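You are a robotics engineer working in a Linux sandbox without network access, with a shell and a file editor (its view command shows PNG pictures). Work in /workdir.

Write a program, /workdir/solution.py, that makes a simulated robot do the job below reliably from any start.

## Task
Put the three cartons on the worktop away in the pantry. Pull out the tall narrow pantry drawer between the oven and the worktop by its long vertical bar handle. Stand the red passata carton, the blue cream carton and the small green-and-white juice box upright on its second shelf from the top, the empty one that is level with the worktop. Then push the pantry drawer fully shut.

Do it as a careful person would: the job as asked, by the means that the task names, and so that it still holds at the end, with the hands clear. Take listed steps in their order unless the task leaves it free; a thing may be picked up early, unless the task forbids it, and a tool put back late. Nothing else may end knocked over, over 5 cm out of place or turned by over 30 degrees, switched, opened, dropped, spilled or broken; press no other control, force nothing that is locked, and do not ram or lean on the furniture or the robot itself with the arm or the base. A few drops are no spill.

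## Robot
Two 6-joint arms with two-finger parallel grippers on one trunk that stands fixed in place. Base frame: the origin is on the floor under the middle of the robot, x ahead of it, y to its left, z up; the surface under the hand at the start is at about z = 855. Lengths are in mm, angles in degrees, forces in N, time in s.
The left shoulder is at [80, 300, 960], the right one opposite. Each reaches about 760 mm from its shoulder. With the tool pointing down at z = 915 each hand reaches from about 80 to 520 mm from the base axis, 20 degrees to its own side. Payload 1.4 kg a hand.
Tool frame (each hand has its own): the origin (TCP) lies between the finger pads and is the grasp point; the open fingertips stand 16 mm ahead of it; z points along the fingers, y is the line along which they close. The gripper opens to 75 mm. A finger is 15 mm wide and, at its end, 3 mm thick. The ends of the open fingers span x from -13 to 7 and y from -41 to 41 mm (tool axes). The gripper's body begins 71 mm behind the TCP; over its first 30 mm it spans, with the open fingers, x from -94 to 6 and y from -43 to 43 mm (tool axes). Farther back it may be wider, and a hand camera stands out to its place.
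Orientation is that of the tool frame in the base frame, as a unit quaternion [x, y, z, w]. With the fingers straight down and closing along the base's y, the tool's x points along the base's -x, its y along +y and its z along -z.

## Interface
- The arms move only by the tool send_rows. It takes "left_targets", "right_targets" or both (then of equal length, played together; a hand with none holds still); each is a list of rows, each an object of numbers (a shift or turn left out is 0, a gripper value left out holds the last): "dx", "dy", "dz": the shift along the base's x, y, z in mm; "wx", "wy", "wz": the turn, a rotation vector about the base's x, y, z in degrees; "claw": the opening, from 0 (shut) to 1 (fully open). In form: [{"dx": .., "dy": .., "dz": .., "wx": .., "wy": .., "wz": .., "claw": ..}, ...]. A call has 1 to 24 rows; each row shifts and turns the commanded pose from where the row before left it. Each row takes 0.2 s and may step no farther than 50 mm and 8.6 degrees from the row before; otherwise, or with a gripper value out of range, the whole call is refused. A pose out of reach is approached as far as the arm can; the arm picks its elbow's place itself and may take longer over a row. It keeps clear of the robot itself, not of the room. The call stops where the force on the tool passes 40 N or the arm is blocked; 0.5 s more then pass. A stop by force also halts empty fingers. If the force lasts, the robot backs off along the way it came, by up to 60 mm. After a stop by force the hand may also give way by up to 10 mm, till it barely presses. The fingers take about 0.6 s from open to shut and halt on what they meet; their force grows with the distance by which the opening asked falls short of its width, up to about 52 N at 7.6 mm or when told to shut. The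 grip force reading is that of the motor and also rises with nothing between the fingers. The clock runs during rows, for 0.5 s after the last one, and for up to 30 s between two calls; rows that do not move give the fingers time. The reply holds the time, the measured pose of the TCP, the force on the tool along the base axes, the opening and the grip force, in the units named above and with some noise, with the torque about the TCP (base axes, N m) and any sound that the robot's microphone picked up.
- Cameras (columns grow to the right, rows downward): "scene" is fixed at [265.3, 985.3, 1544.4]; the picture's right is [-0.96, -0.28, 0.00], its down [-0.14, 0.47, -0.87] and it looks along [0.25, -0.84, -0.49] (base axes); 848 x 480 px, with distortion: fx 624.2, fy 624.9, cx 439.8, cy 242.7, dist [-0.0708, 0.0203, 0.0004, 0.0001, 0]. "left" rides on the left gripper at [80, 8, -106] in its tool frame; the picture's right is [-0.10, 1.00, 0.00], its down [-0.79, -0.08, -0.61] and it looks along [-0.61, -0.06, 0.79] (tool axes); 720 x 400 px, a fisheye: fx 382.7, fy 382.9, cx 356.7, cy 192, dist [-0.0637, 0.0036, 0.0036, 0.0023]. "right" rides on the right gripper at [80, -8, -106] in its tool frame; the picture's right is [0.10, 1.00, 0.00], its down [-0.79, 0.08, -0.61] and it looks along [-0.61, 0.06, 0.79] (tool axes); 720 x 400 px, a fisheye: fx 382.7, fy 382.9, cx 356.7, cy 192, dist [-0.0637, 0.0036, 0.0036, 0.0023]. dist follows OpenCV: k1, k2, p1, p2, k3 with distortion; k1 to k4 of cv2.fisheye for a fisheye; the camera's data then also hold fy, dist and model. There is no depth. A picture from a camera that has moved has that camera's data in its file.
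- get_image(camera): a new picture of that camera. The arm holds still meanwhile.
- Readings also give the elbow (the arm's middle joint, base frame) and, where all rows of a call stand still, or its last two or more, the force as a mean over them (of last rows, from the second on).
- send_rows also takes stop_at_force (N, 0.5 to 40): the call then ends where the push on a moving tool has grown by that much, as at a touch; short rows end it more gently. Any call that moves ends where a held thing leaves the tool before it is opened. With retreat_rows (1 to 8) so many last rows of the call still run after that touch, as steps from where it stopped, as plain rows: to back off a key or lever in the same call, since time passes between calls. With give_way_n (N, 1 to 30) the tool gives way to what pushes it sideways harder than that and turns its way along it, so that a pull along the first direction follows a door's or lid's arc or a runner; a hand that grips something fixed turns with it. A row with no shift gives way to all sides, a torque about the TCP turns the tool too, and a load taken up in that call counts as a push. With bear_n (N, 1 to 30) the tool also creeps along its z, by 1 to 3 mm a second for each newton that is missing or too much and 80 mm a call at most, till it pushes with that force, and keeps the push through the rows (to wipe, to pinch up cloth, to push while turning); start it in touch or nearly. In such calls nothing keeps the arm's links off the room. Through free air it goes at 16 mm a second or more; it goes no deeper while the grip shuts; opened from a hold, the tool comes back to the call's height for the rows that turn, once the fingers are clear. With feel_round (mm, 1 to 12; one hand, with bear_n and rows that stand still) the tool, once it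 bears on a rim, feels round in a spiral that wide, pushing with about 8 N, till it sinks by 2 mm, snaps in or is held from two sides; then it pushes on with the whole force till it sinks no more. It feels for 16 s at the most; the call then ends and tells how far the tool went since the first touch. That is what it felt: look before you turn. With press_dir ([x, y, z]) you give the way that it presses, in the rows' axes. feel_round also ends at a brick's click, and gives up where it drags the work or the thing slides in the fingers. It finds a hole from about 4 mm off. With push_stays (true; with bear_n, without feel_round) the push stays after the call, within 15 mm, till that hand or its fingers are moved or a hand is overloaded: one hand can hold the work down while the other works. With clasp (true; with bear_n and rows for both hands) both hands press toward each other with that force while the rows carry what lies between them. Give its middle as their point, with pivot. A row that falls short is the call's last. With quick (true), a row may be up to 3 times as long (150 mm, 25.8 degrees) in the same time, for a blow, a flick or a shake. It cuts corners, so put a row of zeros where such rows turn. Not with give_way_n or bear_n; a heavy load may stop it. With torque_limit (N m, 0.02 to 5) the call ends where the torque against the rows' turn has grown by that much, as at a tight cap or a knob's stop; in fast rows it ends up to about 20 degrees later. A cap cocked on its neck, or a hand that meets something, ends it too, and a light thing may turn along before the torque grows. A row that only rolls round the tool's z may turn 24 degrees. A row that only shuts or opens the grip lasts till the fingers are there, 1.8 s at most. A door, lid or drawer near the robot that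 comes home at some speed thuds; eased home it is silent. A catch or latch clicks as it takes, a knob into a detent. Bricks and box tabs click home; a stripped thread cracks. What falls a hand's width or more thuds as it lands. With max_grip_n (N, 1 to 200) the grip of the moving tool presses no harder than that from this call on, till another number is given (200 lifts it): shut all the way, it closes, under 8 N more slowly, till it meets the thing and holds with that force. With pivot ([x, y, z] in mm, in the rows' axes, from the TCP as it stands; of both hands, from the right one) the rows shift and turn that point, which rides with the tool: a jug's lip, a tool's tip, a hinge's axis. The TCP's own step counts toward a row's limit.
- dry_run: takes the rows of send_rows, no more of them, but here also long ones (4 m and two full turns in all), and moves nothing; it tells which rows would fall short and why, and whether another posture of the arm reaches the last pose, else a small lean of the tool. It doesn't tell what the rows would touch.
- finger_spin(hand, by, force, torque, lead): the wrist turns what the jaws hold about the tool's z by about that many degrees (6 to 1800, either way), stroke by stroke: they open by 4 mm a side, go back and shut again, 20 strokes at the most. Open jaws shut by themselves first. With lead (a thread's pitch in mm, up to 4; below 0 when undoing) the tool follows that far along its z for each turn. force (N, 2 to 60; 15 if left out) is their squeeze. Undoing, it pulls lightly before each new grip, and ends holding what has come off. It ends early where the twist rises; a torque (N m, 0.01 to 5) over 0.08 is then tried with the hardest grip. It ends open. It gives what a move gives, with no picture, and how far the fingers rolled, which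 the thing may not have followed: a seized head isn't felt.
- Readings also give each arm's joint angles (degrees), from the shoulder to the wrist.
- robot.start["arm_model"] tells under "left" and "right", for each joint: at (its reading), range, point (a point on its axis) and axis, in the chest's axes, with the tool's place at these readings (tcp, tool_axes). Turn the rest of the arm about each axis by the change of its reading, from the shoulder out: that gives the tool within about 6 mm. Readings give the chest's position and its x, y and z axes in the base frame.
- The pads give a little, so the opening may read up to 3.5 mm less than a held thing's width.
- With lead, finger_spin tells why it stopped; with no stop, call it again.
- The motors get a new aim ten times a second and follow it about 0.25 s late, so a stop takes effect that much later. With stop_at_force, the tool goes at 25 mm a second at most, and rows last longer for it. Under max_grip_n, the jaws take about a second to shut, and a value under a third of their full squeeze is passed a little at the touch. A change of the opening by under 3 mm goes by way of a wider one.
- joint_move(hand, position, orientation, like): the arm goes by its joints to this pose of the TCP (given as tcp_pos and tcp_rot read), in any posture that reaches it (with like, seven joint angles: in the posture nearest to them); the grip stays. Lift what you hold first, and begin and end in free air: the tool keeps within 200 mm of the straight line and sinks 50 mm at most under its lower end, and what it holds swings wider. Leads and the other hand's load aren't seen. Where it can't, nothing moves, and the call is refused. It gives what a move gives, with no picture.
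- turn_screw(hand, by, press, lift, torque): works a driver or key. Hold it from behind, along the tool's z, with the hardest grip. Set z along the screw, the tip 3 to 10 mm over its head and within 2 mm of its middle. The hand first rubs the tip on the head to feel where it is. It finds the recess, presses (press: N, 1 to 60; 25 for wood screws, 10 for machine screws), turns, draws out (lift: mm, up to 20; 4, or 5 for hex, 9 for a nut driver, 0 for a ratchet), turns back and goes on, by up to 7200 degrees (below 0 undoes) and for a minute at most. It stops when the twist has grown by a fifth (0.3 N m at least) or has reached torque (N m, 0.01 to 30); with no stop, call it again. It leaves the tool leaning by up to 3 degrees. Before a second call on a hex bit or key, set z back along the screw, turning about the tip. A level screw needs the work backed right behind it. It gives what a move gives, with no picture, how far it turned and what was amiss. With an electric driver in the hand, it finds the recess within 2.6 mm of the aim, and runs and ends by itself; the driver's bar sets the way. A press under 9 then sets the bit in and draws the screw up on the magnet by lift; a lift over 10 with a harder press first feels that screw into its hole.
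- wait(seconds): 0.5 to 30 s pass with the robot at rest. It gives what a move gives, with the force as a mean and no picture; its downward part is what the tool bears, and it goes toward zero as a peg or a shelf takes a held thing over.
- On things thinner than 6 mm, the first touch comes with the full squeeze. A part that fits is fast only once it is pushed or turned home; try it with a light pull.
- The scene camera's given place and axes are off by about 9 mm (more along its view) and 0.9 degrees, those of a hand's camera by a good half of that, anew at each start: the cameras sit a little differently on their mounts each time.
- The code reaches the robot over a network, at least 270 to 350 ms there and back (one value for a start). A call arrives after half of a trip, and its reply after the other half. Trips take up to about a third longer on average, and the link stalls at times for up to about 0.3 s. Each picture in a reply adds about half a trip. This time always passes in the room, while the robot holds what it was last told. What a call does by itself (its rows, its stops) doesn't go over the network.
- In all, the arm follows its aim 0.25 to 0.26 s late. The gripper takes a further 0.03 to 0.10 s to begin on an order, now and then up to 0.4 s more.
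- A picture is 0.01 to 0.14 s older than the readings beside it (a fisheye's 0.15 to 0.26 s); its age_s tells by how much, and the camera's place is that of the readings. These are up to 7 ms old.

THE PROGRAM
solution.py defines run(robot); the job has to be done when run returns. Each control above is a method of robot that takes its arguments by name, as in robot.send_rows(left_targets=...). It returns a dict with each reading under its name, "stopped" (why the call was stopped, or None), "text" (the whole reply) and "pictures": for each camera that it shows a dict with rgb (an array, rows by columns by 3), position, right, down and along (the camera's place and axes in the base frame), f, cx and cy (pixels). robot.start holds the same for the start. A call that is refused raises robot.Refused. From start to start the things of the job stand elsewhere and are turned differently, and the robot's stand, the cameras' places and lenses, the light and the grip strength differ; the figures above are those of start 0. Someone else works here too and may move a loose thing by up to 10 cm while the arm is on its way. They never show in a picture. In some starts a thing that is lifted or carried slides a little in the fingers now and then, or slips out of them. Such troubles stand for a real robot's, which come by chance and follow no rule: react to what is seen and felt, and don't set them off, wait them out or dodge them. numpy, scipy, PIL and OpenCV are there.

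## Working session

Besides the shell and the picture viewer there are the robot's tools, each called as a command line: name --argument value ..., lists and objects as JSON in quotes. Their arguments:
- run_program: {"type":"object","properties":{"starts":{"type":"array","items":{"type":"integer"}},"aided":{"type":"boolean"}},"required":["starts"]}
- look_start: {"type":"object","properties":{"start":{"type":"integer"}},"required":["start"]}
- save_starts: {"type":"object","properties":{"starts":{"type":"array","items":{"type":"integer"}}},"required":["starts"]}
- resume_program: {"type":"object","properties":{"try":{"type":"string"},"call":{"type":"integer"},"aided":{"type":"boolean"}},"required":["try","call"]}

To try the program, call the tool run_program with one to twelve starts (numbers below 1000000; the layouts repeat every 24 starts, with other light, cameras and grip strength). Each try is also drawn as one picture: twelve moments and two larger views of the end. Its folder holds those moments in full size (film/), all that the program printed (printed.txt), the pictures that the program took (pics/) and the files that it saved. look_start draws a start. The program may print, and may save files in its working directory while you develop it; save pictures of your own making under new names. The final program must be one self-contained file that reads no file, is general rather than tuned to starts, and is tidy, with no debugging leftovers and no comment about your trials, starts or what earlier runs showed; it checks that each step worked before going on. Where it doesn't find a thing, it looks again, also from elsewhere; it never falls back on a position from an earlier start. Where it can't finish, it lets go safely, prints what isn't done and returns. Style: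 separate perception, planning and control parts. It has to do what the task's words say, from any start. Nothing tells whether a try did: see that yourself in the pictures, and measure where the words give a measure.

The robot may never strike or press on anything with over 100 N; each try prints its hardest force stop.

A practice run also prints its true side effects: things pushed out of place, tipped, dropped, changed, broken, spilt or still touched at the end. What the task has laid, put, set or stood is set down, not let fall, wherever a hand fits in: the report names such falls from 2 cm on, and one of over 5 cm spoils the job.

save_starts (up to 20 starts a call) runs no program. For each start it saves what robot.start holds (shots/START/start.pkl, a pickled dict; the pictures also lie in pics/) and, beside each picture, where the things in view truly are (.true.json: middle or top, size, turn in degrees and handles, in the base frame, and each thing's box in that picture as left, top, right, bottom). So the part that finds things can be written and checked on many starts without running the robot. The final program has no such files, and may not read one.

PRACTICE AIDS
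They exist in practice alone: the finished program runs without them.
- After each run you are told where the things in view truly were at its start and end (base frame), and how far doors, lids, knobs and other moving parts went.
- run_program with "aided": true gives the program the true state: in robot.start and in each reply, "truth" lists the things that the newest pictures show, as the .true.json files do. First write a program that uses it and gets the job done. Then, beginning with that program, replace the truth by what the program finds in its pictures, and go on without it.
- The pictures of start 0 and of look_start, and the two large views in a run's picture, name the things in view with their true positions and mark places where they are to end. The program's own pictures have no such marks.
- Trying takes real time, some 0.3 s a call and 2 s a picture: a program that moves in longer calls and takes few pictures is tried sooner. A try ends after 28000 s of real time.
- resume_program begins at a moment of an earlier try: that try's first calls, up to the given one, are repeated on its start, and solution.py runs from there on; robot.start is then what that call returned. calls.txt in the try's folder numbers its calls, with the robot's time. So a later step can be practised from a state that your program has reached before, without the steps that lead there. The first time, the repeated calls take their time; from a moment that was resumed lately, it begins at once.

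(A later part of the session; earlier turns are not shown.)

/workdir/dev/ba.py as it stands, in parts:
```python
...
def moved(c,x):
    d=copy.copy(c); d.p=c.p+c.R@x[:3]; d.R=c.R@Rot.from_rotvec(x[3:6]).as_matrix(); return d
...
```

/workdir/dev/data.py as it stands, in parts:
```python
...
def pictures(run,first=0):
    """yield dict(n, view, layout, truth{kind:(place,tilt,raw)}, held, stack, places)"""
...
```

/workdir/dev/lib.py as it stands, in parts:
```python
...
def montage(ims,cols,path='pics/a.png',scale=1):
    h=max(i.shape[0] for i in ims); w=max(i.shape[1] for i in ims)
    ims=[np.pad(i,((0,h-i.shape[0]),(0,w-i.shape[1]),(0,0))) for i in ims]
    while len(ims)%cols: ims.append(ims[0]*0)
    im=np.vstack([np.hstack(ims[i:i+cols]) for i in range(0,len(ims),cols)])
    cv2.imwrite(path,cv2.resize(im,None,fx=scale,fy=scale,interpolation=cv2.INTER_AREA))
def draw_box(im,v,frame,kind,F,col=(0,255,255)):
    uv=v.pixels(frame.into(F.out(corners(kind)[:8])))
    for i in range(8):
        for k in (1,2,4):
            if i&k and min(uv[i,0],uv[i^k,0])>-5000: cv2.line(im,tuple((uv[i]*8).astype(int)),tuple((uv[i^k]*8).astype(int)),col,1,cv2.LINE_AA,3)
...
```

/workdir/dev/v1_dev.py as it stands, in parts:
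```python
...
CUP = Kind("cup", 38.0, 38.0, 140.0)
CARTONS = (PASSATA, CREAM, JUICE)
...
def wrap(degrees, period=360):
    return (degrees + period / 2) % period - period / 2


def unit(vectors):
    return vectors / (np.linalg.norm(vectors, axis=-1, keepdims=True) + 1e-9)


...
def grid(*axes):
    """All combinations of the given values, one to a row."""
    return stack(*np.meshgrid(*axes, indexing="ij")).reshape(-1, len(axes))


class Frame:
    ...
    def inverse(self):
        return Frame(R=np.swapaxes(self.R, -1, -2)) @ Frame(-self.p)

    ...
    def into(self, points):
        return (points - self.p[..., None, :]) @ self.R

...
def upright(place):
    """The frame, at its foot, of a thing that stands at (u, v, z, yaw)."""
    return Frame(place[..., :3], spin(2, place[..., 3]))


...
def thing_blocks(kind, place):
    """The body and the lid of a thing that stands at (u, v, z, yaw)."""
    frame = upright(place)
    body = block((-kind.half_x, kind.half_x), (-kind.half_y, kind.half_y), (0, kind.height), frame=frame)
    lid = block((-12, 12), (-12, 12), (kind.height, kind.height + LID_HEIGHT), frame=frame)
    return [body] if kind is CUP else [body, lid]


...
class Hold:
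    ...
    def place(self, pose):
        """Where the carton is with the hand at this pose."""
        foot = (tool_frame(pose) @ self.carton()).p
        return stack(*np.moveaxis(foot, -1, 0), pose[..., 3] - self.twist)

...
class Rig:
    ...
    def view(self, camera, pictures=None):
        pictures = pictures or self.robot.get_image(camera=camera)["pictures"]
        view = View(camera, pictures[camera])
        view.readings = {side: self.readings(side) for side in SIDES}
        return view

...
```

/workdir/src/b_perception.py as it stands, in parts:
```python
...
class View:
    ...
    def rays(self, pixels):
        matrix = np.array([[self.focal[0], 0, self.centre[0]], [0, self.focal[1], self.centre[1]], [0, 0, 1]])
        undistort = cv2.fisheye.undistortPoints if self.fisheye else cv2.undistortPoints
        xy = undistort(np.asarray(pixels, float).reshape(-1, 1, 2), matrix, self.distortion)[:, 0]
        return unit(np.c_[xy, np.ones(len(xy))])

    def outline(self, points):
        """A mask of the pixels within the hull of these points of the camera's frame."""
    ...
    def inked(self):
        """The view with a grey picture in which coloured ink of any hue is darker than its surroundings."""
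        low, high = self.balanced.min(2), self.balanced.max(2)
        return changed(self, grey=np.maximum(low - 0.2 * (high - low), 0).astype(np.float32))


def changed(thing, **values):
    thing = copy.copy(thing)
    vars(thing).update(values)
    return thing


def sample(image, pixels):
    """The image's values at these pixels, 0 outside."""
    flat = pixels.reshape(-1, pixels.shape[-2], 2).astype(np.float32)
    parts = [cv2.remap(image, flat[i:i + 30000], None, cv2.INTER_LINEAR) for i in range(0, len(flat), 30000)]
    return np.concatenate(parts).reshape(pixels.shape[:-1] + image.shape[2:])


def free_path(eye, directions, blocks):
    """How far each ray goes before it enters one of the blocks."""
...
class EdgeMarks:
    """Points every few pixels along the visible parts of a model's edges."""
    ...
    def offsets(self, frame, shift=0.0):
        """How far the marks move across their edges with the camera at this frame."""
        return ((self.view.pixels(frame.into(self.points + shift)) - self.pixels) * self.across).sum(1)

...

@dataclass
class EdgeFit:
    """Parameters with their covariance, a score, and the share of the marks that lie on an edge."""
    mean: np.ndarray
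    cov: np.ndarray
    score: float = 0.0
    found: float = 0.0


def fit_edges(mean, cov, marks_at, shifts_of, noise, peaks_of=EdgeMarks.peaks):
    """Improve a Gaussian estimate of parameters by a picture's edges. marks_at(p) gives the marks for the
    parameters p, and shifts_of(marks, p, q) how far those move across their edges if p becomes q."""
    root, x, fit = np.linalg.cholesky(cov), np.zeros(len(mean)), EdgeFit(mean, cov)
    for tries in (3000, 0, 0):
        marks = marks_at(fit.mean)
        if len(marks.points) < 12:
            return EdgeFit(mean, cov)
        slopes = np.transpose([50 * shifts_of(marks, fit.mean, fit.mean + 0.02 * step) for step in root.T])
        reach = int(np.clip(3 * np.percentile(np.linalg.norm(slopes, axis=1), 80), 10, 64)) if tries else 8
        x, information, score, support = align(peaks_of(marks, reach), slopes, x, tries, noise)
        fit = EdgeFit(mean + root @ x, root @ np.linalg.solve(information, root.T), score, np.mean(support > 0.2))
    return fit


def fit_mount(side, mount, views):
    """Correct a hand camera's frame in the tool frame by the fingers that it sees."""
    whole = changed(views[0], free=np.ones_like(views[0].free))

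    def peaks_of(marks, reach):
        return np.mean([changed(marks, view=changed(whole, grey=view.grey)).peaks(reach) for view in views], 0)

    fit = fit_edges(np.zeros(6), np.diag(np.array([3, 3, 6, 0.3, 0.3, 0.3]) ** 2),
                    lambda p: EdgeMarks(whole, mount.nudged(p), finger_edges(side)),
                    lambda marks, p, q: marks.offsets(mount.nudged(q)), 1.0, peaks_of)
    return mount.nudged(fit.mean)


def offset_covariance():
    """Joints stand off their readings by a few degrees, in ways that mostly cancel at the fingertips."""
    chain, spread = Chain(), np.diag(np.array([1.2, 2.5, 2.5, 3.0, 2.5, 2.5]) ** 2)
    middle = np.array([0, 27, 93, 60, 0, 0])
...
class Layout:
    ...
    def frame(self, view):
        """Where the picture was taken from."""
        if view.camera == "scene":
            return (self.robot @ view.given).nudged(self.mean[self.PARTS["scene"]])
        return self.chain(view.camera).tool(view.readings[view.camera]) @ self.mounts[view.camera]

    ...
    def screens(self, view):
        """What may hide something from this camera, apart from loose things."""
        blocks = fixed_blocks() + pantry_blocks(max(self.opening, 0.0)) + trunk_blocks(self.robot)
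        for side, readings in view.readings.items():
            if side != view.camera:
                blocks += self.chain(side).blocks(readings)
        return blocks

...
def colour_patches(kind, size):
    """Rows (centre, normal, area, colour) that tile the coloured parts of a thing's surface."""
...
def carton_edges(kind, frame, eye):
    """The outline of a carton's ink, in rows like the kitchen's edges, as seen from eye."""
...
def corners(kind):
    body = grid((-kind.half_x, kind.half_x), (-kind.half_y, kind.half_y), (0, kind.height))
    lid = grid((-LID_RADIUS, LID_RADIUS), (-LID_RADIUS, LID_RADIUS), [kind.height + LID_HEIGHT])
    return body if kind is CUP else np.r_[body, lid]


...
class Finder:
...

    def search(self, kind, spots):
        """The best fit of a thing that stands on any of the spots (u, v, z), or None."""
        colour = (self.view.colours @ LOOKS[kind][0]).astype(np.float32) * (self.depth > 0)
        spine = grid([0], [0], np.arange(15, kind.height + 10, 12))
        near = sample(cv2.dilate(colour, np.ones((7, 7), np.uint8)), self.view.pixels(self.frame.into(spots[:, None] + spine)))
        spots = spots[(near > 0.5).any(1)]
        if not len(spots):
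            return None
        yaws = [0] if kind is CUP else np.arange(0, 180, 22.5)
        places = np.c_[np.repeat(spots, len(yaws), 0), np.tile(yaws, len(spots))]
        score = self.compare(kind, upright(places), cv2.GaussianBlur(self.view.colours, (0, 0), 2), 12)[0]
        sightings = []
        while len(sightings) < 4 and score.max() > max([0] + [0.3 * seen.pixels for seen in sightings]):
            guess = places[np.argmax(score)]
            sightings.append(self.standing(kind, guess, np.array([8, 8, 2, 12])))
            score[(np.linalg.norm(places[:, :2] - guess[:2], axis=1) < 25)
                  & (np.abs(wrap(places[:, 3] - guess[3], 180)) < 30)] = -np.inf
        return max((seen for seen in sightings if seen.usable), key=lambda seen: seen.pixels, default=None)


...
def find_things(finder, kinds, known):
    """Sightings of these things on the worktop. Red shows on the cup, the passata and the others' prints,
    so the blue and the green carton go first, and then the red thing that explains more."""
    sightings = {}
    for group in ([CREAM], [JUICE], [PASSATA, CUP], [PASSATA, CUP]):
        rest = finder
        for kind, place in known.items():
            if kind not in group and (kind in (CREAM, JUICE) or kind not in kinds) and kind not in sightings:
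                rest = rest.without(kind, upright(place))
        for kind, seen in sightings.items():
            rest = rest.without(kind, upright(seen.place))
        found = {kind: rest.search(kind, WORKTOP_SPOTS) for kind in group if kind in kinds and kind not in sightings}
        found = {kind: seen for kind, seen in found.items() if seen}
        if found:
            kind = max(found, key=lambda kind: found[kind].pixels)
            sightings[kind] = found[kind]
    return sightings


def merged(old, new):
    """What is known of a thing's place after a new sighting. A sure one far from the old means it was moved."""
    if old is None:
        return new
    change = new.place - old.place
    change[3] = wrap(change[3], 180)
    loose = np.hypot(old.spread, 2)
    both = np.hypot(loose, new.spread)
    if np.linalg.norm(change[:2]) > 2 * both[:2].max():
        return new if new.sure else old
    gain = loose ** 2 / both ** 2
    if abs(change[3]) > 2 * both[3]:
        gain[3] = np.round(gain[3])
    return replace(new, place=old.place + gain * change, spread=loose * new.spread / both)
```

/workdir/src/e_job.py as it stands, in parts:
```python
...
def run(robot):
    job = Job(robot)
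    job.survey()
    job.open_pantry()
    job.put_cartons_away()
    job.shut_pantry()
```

```bash
cd /workdir && python3 - <<'E'
s=open('src/b_perception.py').read()
a=s.index("@dataclass\nclass Sighting"); b=s.index("    def search(self")
s=s[:a]+'''@dataclass
class Sighting:
    """A fit of a thing: its place with covariance, the pixels it explains, the share of its colour that was
    found where it should be, the share of it that was not hidden, and the share of its outline found."""
    place: np.ndarray
    cov: np.ndarray
    pixels: float = 0.0
    match: float = 0.0
    shown: float = 0.0
    outline: float = 0.0

    @property
    def usable(self):
        return self.match > 0.3 and self.shown > 0.3 and self.pixels > 60

    @property
    def sure(self):
        return self.usable and self.shown > 0.5 and self.match + self.outline > 1.15


class Finder:
    """Lays models of things on one picture: roughly by their colours, then closely by their outlines."""

    def __init__(self, view, frame, screens):
        self.view, self.frame, self.screens = view, frame, screens
        height, width = view.grey.shape
        pixels = grid(np.arange(0, height, 4) + 1.5, np.arange(0, width, 4) + 1.5)[:, ::-1]
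        depth = free_path(frame.p, view.rays(pixels) @ frame.R.T, screens).reshape(height // 4, width // 4)
        self.depth = view.free * cv2.resize(depth.astype(np.float32), (width, height), None, 0, 0, cv2.INTER_NEAREST)

    def without(self, kind, place):
        """A finder that leaves out a thing which stands at this place."""
        hidden = self.view.outline(self.frame.into(upright(place).out(corners(kind))))
        return changed(self, depth=self.depth * ~hidden, screens=self.screens + thing_blocks(kind, place))

    def compare(self, kind, frames, colours, size):
        """For each frame: the pixels explained, those in sight that could be, and those if nothing were hidden."""
        patches = colour_patches(kind, size)
        local = self.frame.inverse() @ frames
        points, own = local.out(patches[:, :3]), patches[:, 7:]
        distance = np.linalg.norm(points, axis=-1)
        facing = np.maximum(-(points * (patches[:, 3:6] @ np.swapaxes(local.R, -1, -2))).sum(-1), 0)
        area = patches[:, 6] * facing / distance ** 3 * self.view.focal.prod()
        pixels = self.view.pixels(points)
        shown = area * (sample(self.depth, pixels) > distance - 25)
        full = (own ** 2).sum(1)
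        agreement = 2 * np.einsum("...pc,pc->...p", sample(colours, pixels), own) - full
        return (shown * agreement).sum(-1), shown @ full, area @ full

    def fit(self, kind, frames_of, guess, cov, doubt):
        """Find the parameters x at which the thing at frames_of(x) fits best. They are within `cov` of the guess,
        and doubt(x) is the covariance of what the colours alone tell."""
        rng = np.random.default_rng(0)
        scale = self.view.focal[0] / np.linalg.norm(frames_of(guess).p + [0, 0, 60] - self.frame.p)
        size = 4 if scale > 1.2 else 6
        colours = cv2.GaussianBlur(self.view.colours, (0, 0), max(0.6, 0.35 * size * scale))
        whole = max(self.compare(kind, frames_of(guess[None]), colours, size)[2][0], 1.0)
        mean, strictness = guess, np.linalg.inv(cov)
        for _ in range(7):
            xs = np.vstack([mean, rng.multivariate_normal(mean, cov, 90)])
            score = 100 * self.compare(kind, frames_of(xs), colours, size)[0] / whole
            best = xs[np.argsort(((xs - guess) @ strictness * (xs - guess)).sum(1) / 2 - score)[:14]]
            cov = 0.75 * (best - mean).T @ (best - mean) / len(best) + 0.25 * cov
            mean = best[:7].mean(0)
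        fit = EdgeFit(mean, doubt(mean))
        if kind is not CUP:
            closer = self.fit_outline(kind, frames_of, fit)
            fit = closer if closer.found > 0.45 else fit
        found, shown, whole = np.ravel(self.compare(kind, frames_of(fit.mean[None]), colours, size))
        return Sighting(fit.mean, fit.cov, found, found / (shown + 1), shown / (whole + 1), fit.found)

    def fit_outline(self, kind, frames_of, rough):
        def marks_at(x):
            edges = carton_edges(kind, frames_of(x), self.frame.p)
            return EdgeMarks(self.view.inked, self.frame, edges, self.screens, spacing=5)

        def shifts_of(marks, old, new):
            return marks.offsets(frames_of(old) @ frames_of(new).inverse() @ self.frame)

        return fit_edges(rough.mean, rough.cov, marks_at, shifts_of, 2.5)

    def standing(self, kind, guess, spread):
        """Fit a thing that stands within about `spread` of the guessed place."""
        def doubt(place):
            ray = place[:3] + [0, 0, 50] - self.frame.p
            distance = np.linalg.norm(ray)
            along = np.r_[unit(ray[:2]), 0, 0] * min(0.1 * distance, (4 + distance / 200) * distance / abs(ray[2]))
            side = 2 + distance / 300
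            return np.outer(along, along) + np.diag(np.array([side, side, 1 + distance / 250, 10]) ** 2)

        seen = self.fit(kind, upright, guess, np.diag(np.array([spread, spread, 1, 15]) ** 2), doubt)
        camera_error = 1.5 + np.linalg.norm(seen.place[:3] - self.frame.p) / 250
        seen.cov = seen.cov + np.diag(np.array([camera_error, camera_error, 0, 1.5]) ** 2)
        seen.place[2] = guess[2]
        return seen

'''+s[b:]
s=s.replace("self.standing(kind, guess, np.array([8, 8, 2, 12]))","self.standing(kind, guess, 12)")
s=s.replace("rest.without(kind, upright(place))","rest.without(kind, place)").replace("rest.without(kind, upright(seen.place))","rest.without(kind, seen.place)")
a=s.index("def merged")
s=s[:a]+'''def merged(old, new):
    """What is known of a thing's place after a new sighting. A sure one far from the old means it was moved."""
    if old is None:
        return new
    change = new.place - old.place
    change[3] = wrap(change[3], 180)
    loose = old.cov + np.diag([2, 2, 2, 1])
    weight = np.linalg.inv(loose + new.cov)
    if change @ weight @ change > 16:
        return new if new.sure else old
    return replace(new, place=old.place + loose @ weight @ change * [1, 1, 0, 1], cov=loose @ weight @ new.cov)

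'''
open('src/b_perception.py','w').write(s)
E
cat > dev/t_see.py <<'E'
# t_see.py run... : accuracy of find_things on logged pictures
from data import *
from multiprocessing import Pool
def one(run):
    out=[]
    for d in pictures(run):
        if d['held'] or d['n']==0 and d['view'].camera!='scene' or d['view'].camera=='left' and d['stack'][0]!='put_cartons_away': continue
        tp={k:t[0] for k,t in d['truth'].items() if t[0][2]>853 and t[1]<3}
        kinds=[k for k in CARTONS if k in tp]+[CUP]
        if len(kinds)<2: continue
        v=d['view']; t0=time.time(); f=Finder(v,d['layout'].frame(v),d['layout'].screens(v))
        si=find_things(f,kinds,{k:p for k,p in d['places'].items()})
        line=f"{run[-7:]} {d['n']:3d} {v.camera[0]} {time.time()-t0:3.1f}s"
        for k in CARTONS:
            if k in si and k in tp:
                s=si[k]; e=s.place-tp[k]; e[3]=wrap(e[3],180); e[2]=0; ray=tp[k][:2]-f.frame.p[:2]; r=unit(ray); l=np.array([-r[1],r[0]])
                i=[0,1,3]; m=e[i]@np.linalg.solve(s.cov[np.ix_(i,i)],e[i])
                line+=f" |{k.name[0]} d{np.linalg.norm(ray):4.0f} {e[:2]@r:3.0f}/{np.sqrt(r@s.cov[:2,:2]@r):<2.0f}{e[:2]@l:3.0f}{e[3]:4.0f}/{np.sqrt(s.cov[3,3]):<2.0f} m{s.match*100:2.0f} s{s.shown*99:2.0f} o{s.outline*99:2.0f}{'S' if s.sure else ' '}{'!' if m>12 else ' '}"
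            else: line+=' |'+('-' if k in tp else ' ').ljust(37)
        out.append(line)
    return out
if __name__=='__main__':
    with Pool(2) as p:
        for o in p.map(one,sys.argv[1:]): print('\n'.join(o))
E
time python3 dev/t_see.py 007_start8 007_start3 | awk 'NR<=45 || NR>58'
```

```text
multiprocessing.pool.RemoteTraceback: 
"""
Traceback (most recent call last):
  File "/workdir/dev/t_see.py", line 12, in one
    si=find_things(f,kinds,{k:p for k,p in d['places'].items()})
  File "/workdir/dev/_sol2501.py", line 935, in find_things
    found = {kind: rest.search(kind, WORKTOP_SPOTS) for kind in group if kind in kinds and kind not in sightings}
                   ~~~~~~~~~~~^^^^^^^^^^^^^^^^^^^^^
  File "/workdir/dev/_sol2501.py", line 915, in search
    sightings.append(self.standing(kind, guess, 12))
                     ~~~~~~~~~~~~~^^^^^^^^^^^^^^^^^
  File "/workdir/dev/_sol2501.py", line 895, in standing
    seen = self.fit(kind, upright, guess, np.diag(np.array([spread, spread, 1, 15]) ** 2), doubt)
  File "/workdir/dev/_sol2501.py", line 871, in fit
    closer = self.fit_outline(kind, frames_of, fit)
  File "/workdir/dev/_sol2501.py", line 884, in fit_outline
    return fit_edges(rough.mean, rough.cov, marks_at, shifts_of, 2.5)
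  File "/workdir/dev/_sol2501.py", line 569, in fit_edges
    marks = marks_at(fit.mean)
  File "/workdir/dev/_sol2501.py", line 879, in marks_at
    return EdgeMarks(self.view.inked, self.frame, edges, self.screens, spacing=5)
  File "/workdir/dev/_sol2501.py", line 478, in __init__
    chosen = (np.diff(run // spacing, axis=1, prepend=0) > 0) & (sample(view.free, pixels) > 0.99)
                                                                 ~~~~~~^^^^^^^^^^^^^^^^^^^
  File "/workdir/dev/_sol2501.py", line 391, in sample
    return np.concatenate(parts).reshape(pixels.shape[:-1] + image.shape[2:])
           ~~~~~~~~~~~~~~^^^^^^^
ValueError: need at least one array to concatenate
"""

The above exception was the direct cause of the following exception:

Traceback (most recent call last):
  File "/workdir/dev/t_see.py", line 24, in <module>
    for o in p.map(one,sys.argv[1:]): print('\n'.join(o))
             ~~~~~^^^^^^^^^^^^^^^^^^
ValueError: need at least one array to concatenate

real	2m11.184s
user	2m55.308s
sys	0m5.644s
```

```bash
cd /workdir && python3 - <<'E'
s=open('src/b_perception.py').read()
s=s.replace('''    flat = pixels.reshape(-1, pixels.shape[-2], 2).astype(np.float32)
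    parts = [cv2.remap(image, flat[i:i + 30000], None, cv2.INTER_LINEAR) for i in range(0, len(flat), 30000)]
    return np.concatenate(parts).reshape(pixels.shape[:-1] + image.shape[2:])''','''    count = pixels.size // 2
    rows = np.zeros((count // 256 + 1, 256, 2), np.float32)
    rows.reshape(-1, 2)[:count] = pixels.reshape(-1, 2)
    values = cv2.remap(image, rows, None, cv2.INTER_LINEAR).reshape(-1, *image.shape[2:])
    return values[:count].reshape(pixels.shape[:-1] + image.shape[2:])''')
open('src/b_perception.py','w').write(s)
E
time python3 dev/t_see.py 007_start8 007_start3 > /tmp/see.txt; cut -c3- /tmp/see.txt | awk 'NR<=40 || NR>52'
```

```text
tart8   0 s 5.0s |p d 798  -2/8  -1  -2/5  m82 s99 o76S  |c d 820  -3/8   0   1/3  m61 s99 o97S  |j d 499  -3/7   1  -1/4  m56 s99 o72S 
tart8  13 r 4.8s |p d 526   2/8   1   2/2  m58 s51 o71S  |c d 615  10/10  1  -4/3  m31 s99 o68   |j d 313   0/5   0   0/2  m97 s85 o72S 
tart8  15 r 3.9s |-                                     |c d 617   2/10 -0  -1/4  m41 s49 o63   |j d 314  -1/4  -1  -0/2  m81 s99 o81S 
tart8  17 r 5.4s |p d 539  16/10 -2   1/3  m79 s63 o78S  |c d 584  22/10 -4  -4/3  m35 s99 o83S  |j d 225  14/12 -3 -79/10 m92 s41 o 0 !
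tart8  19 r 4.1s |p d 671  29/13 -5   4/3  m77 s73 o65S  |-                                     |j d 360  11/5  -7   1/2  m110 s35 o92  
tart8  21 r 4.4s |p d 617  27/9  -2   2/3  m80 s99 o72S  |c d 662  24/11 -5  -4/3  m45 s75 o89S  |j d 303   4/4  -6  -0/2  m66 s99 o80S 
tart8  23 s 2.9s |p d 798  -2/8   0   1/4  m82 s99 o81S  |c d 820  -3/8   0   1/3  m61 s99 o97S  |-                                    
tart8  40 s 3.3s |p d 797  -2/8  -0   2/4  m83 s99 o81S  |c d 819  -3/8   0   1/3  m60 s99 o97S  |-                                    
tart8  44 r 2.6s |-                                     |-                                     |j d 280  -1/4  -1  -0/2  m80 s99 o82S 
tart8  47 r 3.3s |-                                     |c d 434   2/7  -6  -2/3  m46 s83 o89S  |j d 191   6/3  -0   5/5  m106 s86 o86S 
tart8  66 r 0.1s |-                                     |-                                     |                                     
tart8  69 r 2.8s |p d 270  -3/4   1   1/2  m82 s87 o71S  |c d 332  -6/4   0  -1/2  m62 s95 o75S  |                                     
tart8  72 r 4.5s |p d 231  12/3   4  13/5  m74 s93 o84S! |c d 212  -4/3  -1  -0/2  m65 s78 o71S  |                                     
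tart8  76 r 4.5s |p d 212 -149/6  13  79/2  m79 s31 o80 ! |c d 217   2/3   1   3/4  m68 s81 o87S  |                                     
tart8  79 r 3.2s |p d 372   0/4  -1   1/2  m76 s99 o73S  |c d 439  -1/5  -1  -1/2  m54 s99 o70S  |                                     
tart8  82 r 2.7s |p d 276  -1/4   0   2/2  m84 s88 o72S  |c d 337  -5/4   0  -1/2  m58 s96 o73S  |                                     
tart8  86 r 5.5s |p d 218   3/4   1   6/6  m74 s88 o90S  |c d 209  -0/3   1   6/2  m66 s76 o87S! |                                     
tart8 108 r 0.1s |-                                     |                                      |                                     
tart8 111 r 2.3s |p d 372  -4/4  -0   1/2  m76 s99 o77S  |                                      |                                     
tart8 116 r 1.9s |p d 219   1/3   2   5/2  m81 s95 o93S  |                                      |                                     
tart3   0 s 4.9s |p d 725  -1/8   1   1/5  m74 s82 o99S  |c d 635  -2/8   0  -1/4  m48 s99 o75S  |j d 455  -2/7  -0  -2/5  m38 s99 o82S 
tart3  14 r 4.3s |p d 475   7/6   3  -0/2  m71 s94 o64S  |c d 443   4/5   1  -1/2  m77 s99 o94S  |j d 338   3/4   0  -0/2  m48 s98 o85S 
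tart3  16 r 2.4s |p d 492   5/6   6   1/2  m72 s99 o72S  |c d 460   4/6   5   0/2  m69 s99 o95S  |-                                    
tart3  18 r 0.1s |-                                     |-                                     |-                                    
tart3  20 r 4.5s |p d 411  -0/5   2   1/2  m73 s85 o74S  |c d 392   3/4   1   2/2  m76 s99 o99S  |j d 317  -1/4   0  -1/2  m74 s99 o73S 
tart3  22 r 4.7s |p d 576 -17/10  0   1/5  m63 s75 o75S  |c d 490 -11/23 -1  43/10 m36 s99 o 0 ! |-                                    
tart3  24 s 4.4s |p d 725  -1/8   1   2/5  m74 s81 o99S  |c d 635  -2/8   0  -1/4  m47 s99 o73S  |j d 455  -2/7  -1  -2/5  m33 s99 o79  
tart3  39 s 4.6s |p d 726  -1/8   1   2/5  m73 s80 o99S  |c d 636   1/15  2  55/10 m73 s99 o 0 ! |j d 456  -2/7  -0  -2/5  m36 s99 o79S 
tart3  43 r 4.7s |p d 493   0/6   2   1/2  m72 s99 o77S  |-                                     |j d 315  -0/4  -1  -2/2  m90 s99 o88S 
tart3  47 r 4.1s |p d 377   6/4   2   7/6  m74 s96 o95S  |c d 314   5/3  10  18/2  m58 s99 o77S! |j d 168  -1/2   1   3/2  m62 s95 o88S 
tart3  50 r 3.2s |p d 371   1/5   1   6/4  m68 s67 o73S  |c d 282  -2/3   1  -1/2  m55 s99 o76S  |-                                    
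tart3  53 r 5.1s |p d 227   1/3   2   0/2  m81 s84 o72S  |c d 188   3/2   2   0/3  m95 s95 o92S  |-                                    
tart3  72 r 0.1s |-                                     |                                      |-                                    
tart3  75 r 3.5s |p d 485  -0/6   0   1/2  m75 s99 o77S  |                                      |j d 313   1/4  -3  -5/2  m97 s99 o88S 
tart3  78 r 3.4s |p d 488   1/6   1   1/2  m74 s99 o78S  |                                      |j d 314   1/4  -2  -4/2  m86 s99 o86S 
tart3  81 r 4.1s |p d 372   5/4   0   1/5  m76 s99 o95S  |                                      |j d 143  -1/2  -1  -4/2  m56 s95 o90S 
tart3  84 r 3.9s |p d 487   1/6   3   1/2  m74 s99 o78S  |                                      |j d 309   0/4   0  -2/2  m91 s99 o88S 
tart3  88 r 3.6s |p d 373   5/4   0   1/6  m76 s99 o95S  |                                      |j d 145  -1/2  -1  -4/2  m65 s95 o87S 
tart3  91 r 3.9s |p d 489   2/6   3   1/2  m73 s99 o76S  |                                      |j d 312   1/4   1  -2/2  m92 s99 o86S 
tart3  93 r 3.1s |p d 377   6/4  -0   0/6  m76 s99 o95S  |                                      |j d 150   0/2  -1  -4/2  m62 s95 o90S 
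tart3 163 r 5.7s |-                                     |                                      |                                     
tart3 166 r 1.8s |p d 309  -6/5   1  -0/2  m65 s96 o92S  |                                      |                                     
tart3 171 r 2.2s |p d 193  -4/2   4   2/3  m85 s94 o95S  |                                      |                                     
real	2m3.675s
user	3m8.780s
sys	0m4.823s
```

```bash
cd /workdir && python3 - <<'E'
s=open('src/b_perception.py').read()
a=s.index("        fit = EdgeFit(mean, doubt(mean))"); b=s.index("        found, shown, whole = np.ravel(self.compare(kind, frames_of(fit.mean")
s=s[:a]+'''        fit = EdgeFit(mean, doubt(mean))
        if kind is not CUP:
            closer = [self.fit_outline(kind, frames_of, start, doubt(start)) for start in (mean, guess)]
            fit = max((other for other in closer if other.found > 0.45), key=lambda other: other.score, default=fit)
'''+s[b:]
s=s.replace("def fit_outline(self, kind, frames_of, rough):","def fit_outline(self, kind, frames_of, guess, cov):").replace("fit_edges(rough.mean, rough.cov, marks_at, shifts_of, 2.5)","fit_edges(guess, cov, marks_at, shifts_of, 2.5)")
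open('src/b_perception.py','w').write(s)
E
cat > dev/t_over.py <<'E'
# t_over.py run:n ... overlay of fitted (green marks) and true (yellow box)
from data import *
ims=[]
for a in sys.argv[1:]:
    run,n=a.split(':'); d=next(pictures(run,int(n))); v=d['view']; f=Finder(v,d['layout'].frame(v),d['layout'].screens(v))
    tp={k:t[0] for k,t in d['truth'].items() if t[0][2]>853 and t[1]<3}
    si=find_things(f,[k for k in CARTONS if k in tp]+[CUP],d['places'])
    im=np.clip(v.rgb[...,::-1]*1.4,0,255).astype(np.uint8).copy(); ink=cv2.cvtColor(np.clip(v.inked.grey*2,0,255).astype(np.uint8),cv2.COLOR_GRAY2BGR)
    for k in CARTONS:
        if k in tp: draw_box(im,v,f.frame,k,upright(tp[k]))
        if k in si:
            print(a,k.name,si[k].place-tp[k],si[k].match,si[k].outline)
            for p in EdgeMarks(v,f.frame,carton_edges(k,upright(si[k].place),f.frame.p),f.screens,5).pixels: cv2.circle(ink,tuple((p*8).astype(int)),6,(0,255,0),-1,shift=3)
    ims+=[im,ink]
montage(ims,2)
E
python3 dev/t_over.py 007_start3:47 007_start8:72 007_start8:47
```

```text
007_start3:47 passata carton [-4.9 -4.1  0.  -1.8] 0.7485886687720643 0.9605263157894737
007_start3:47 cream carton [  0.8 -11.4   0.  197.6] 0.5780079358082995 0.7770700636942676
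007_start3:47 juice box [ 1.5 -1.3  0.   2.6] 0.6191389341941618 0.8863636363636364
007_start8:72 passata carton [   5.5  -11.6    0.  -167.1] 0.7449672730260233 0.8476190476190476
007_start8:72 cream carton [  0.2   3.9   0.  179.5] 0.6482521865216407 0.7188940092165899
007_start8:47 cream carton [ -3.6   5.9   0.  178.3] 0.4595844609859596 0.9032258064516129
007_start8:47 juice box [ -3.6   4.2   0.  185.3] 1.0633694946253789 0.8731343283582089
```

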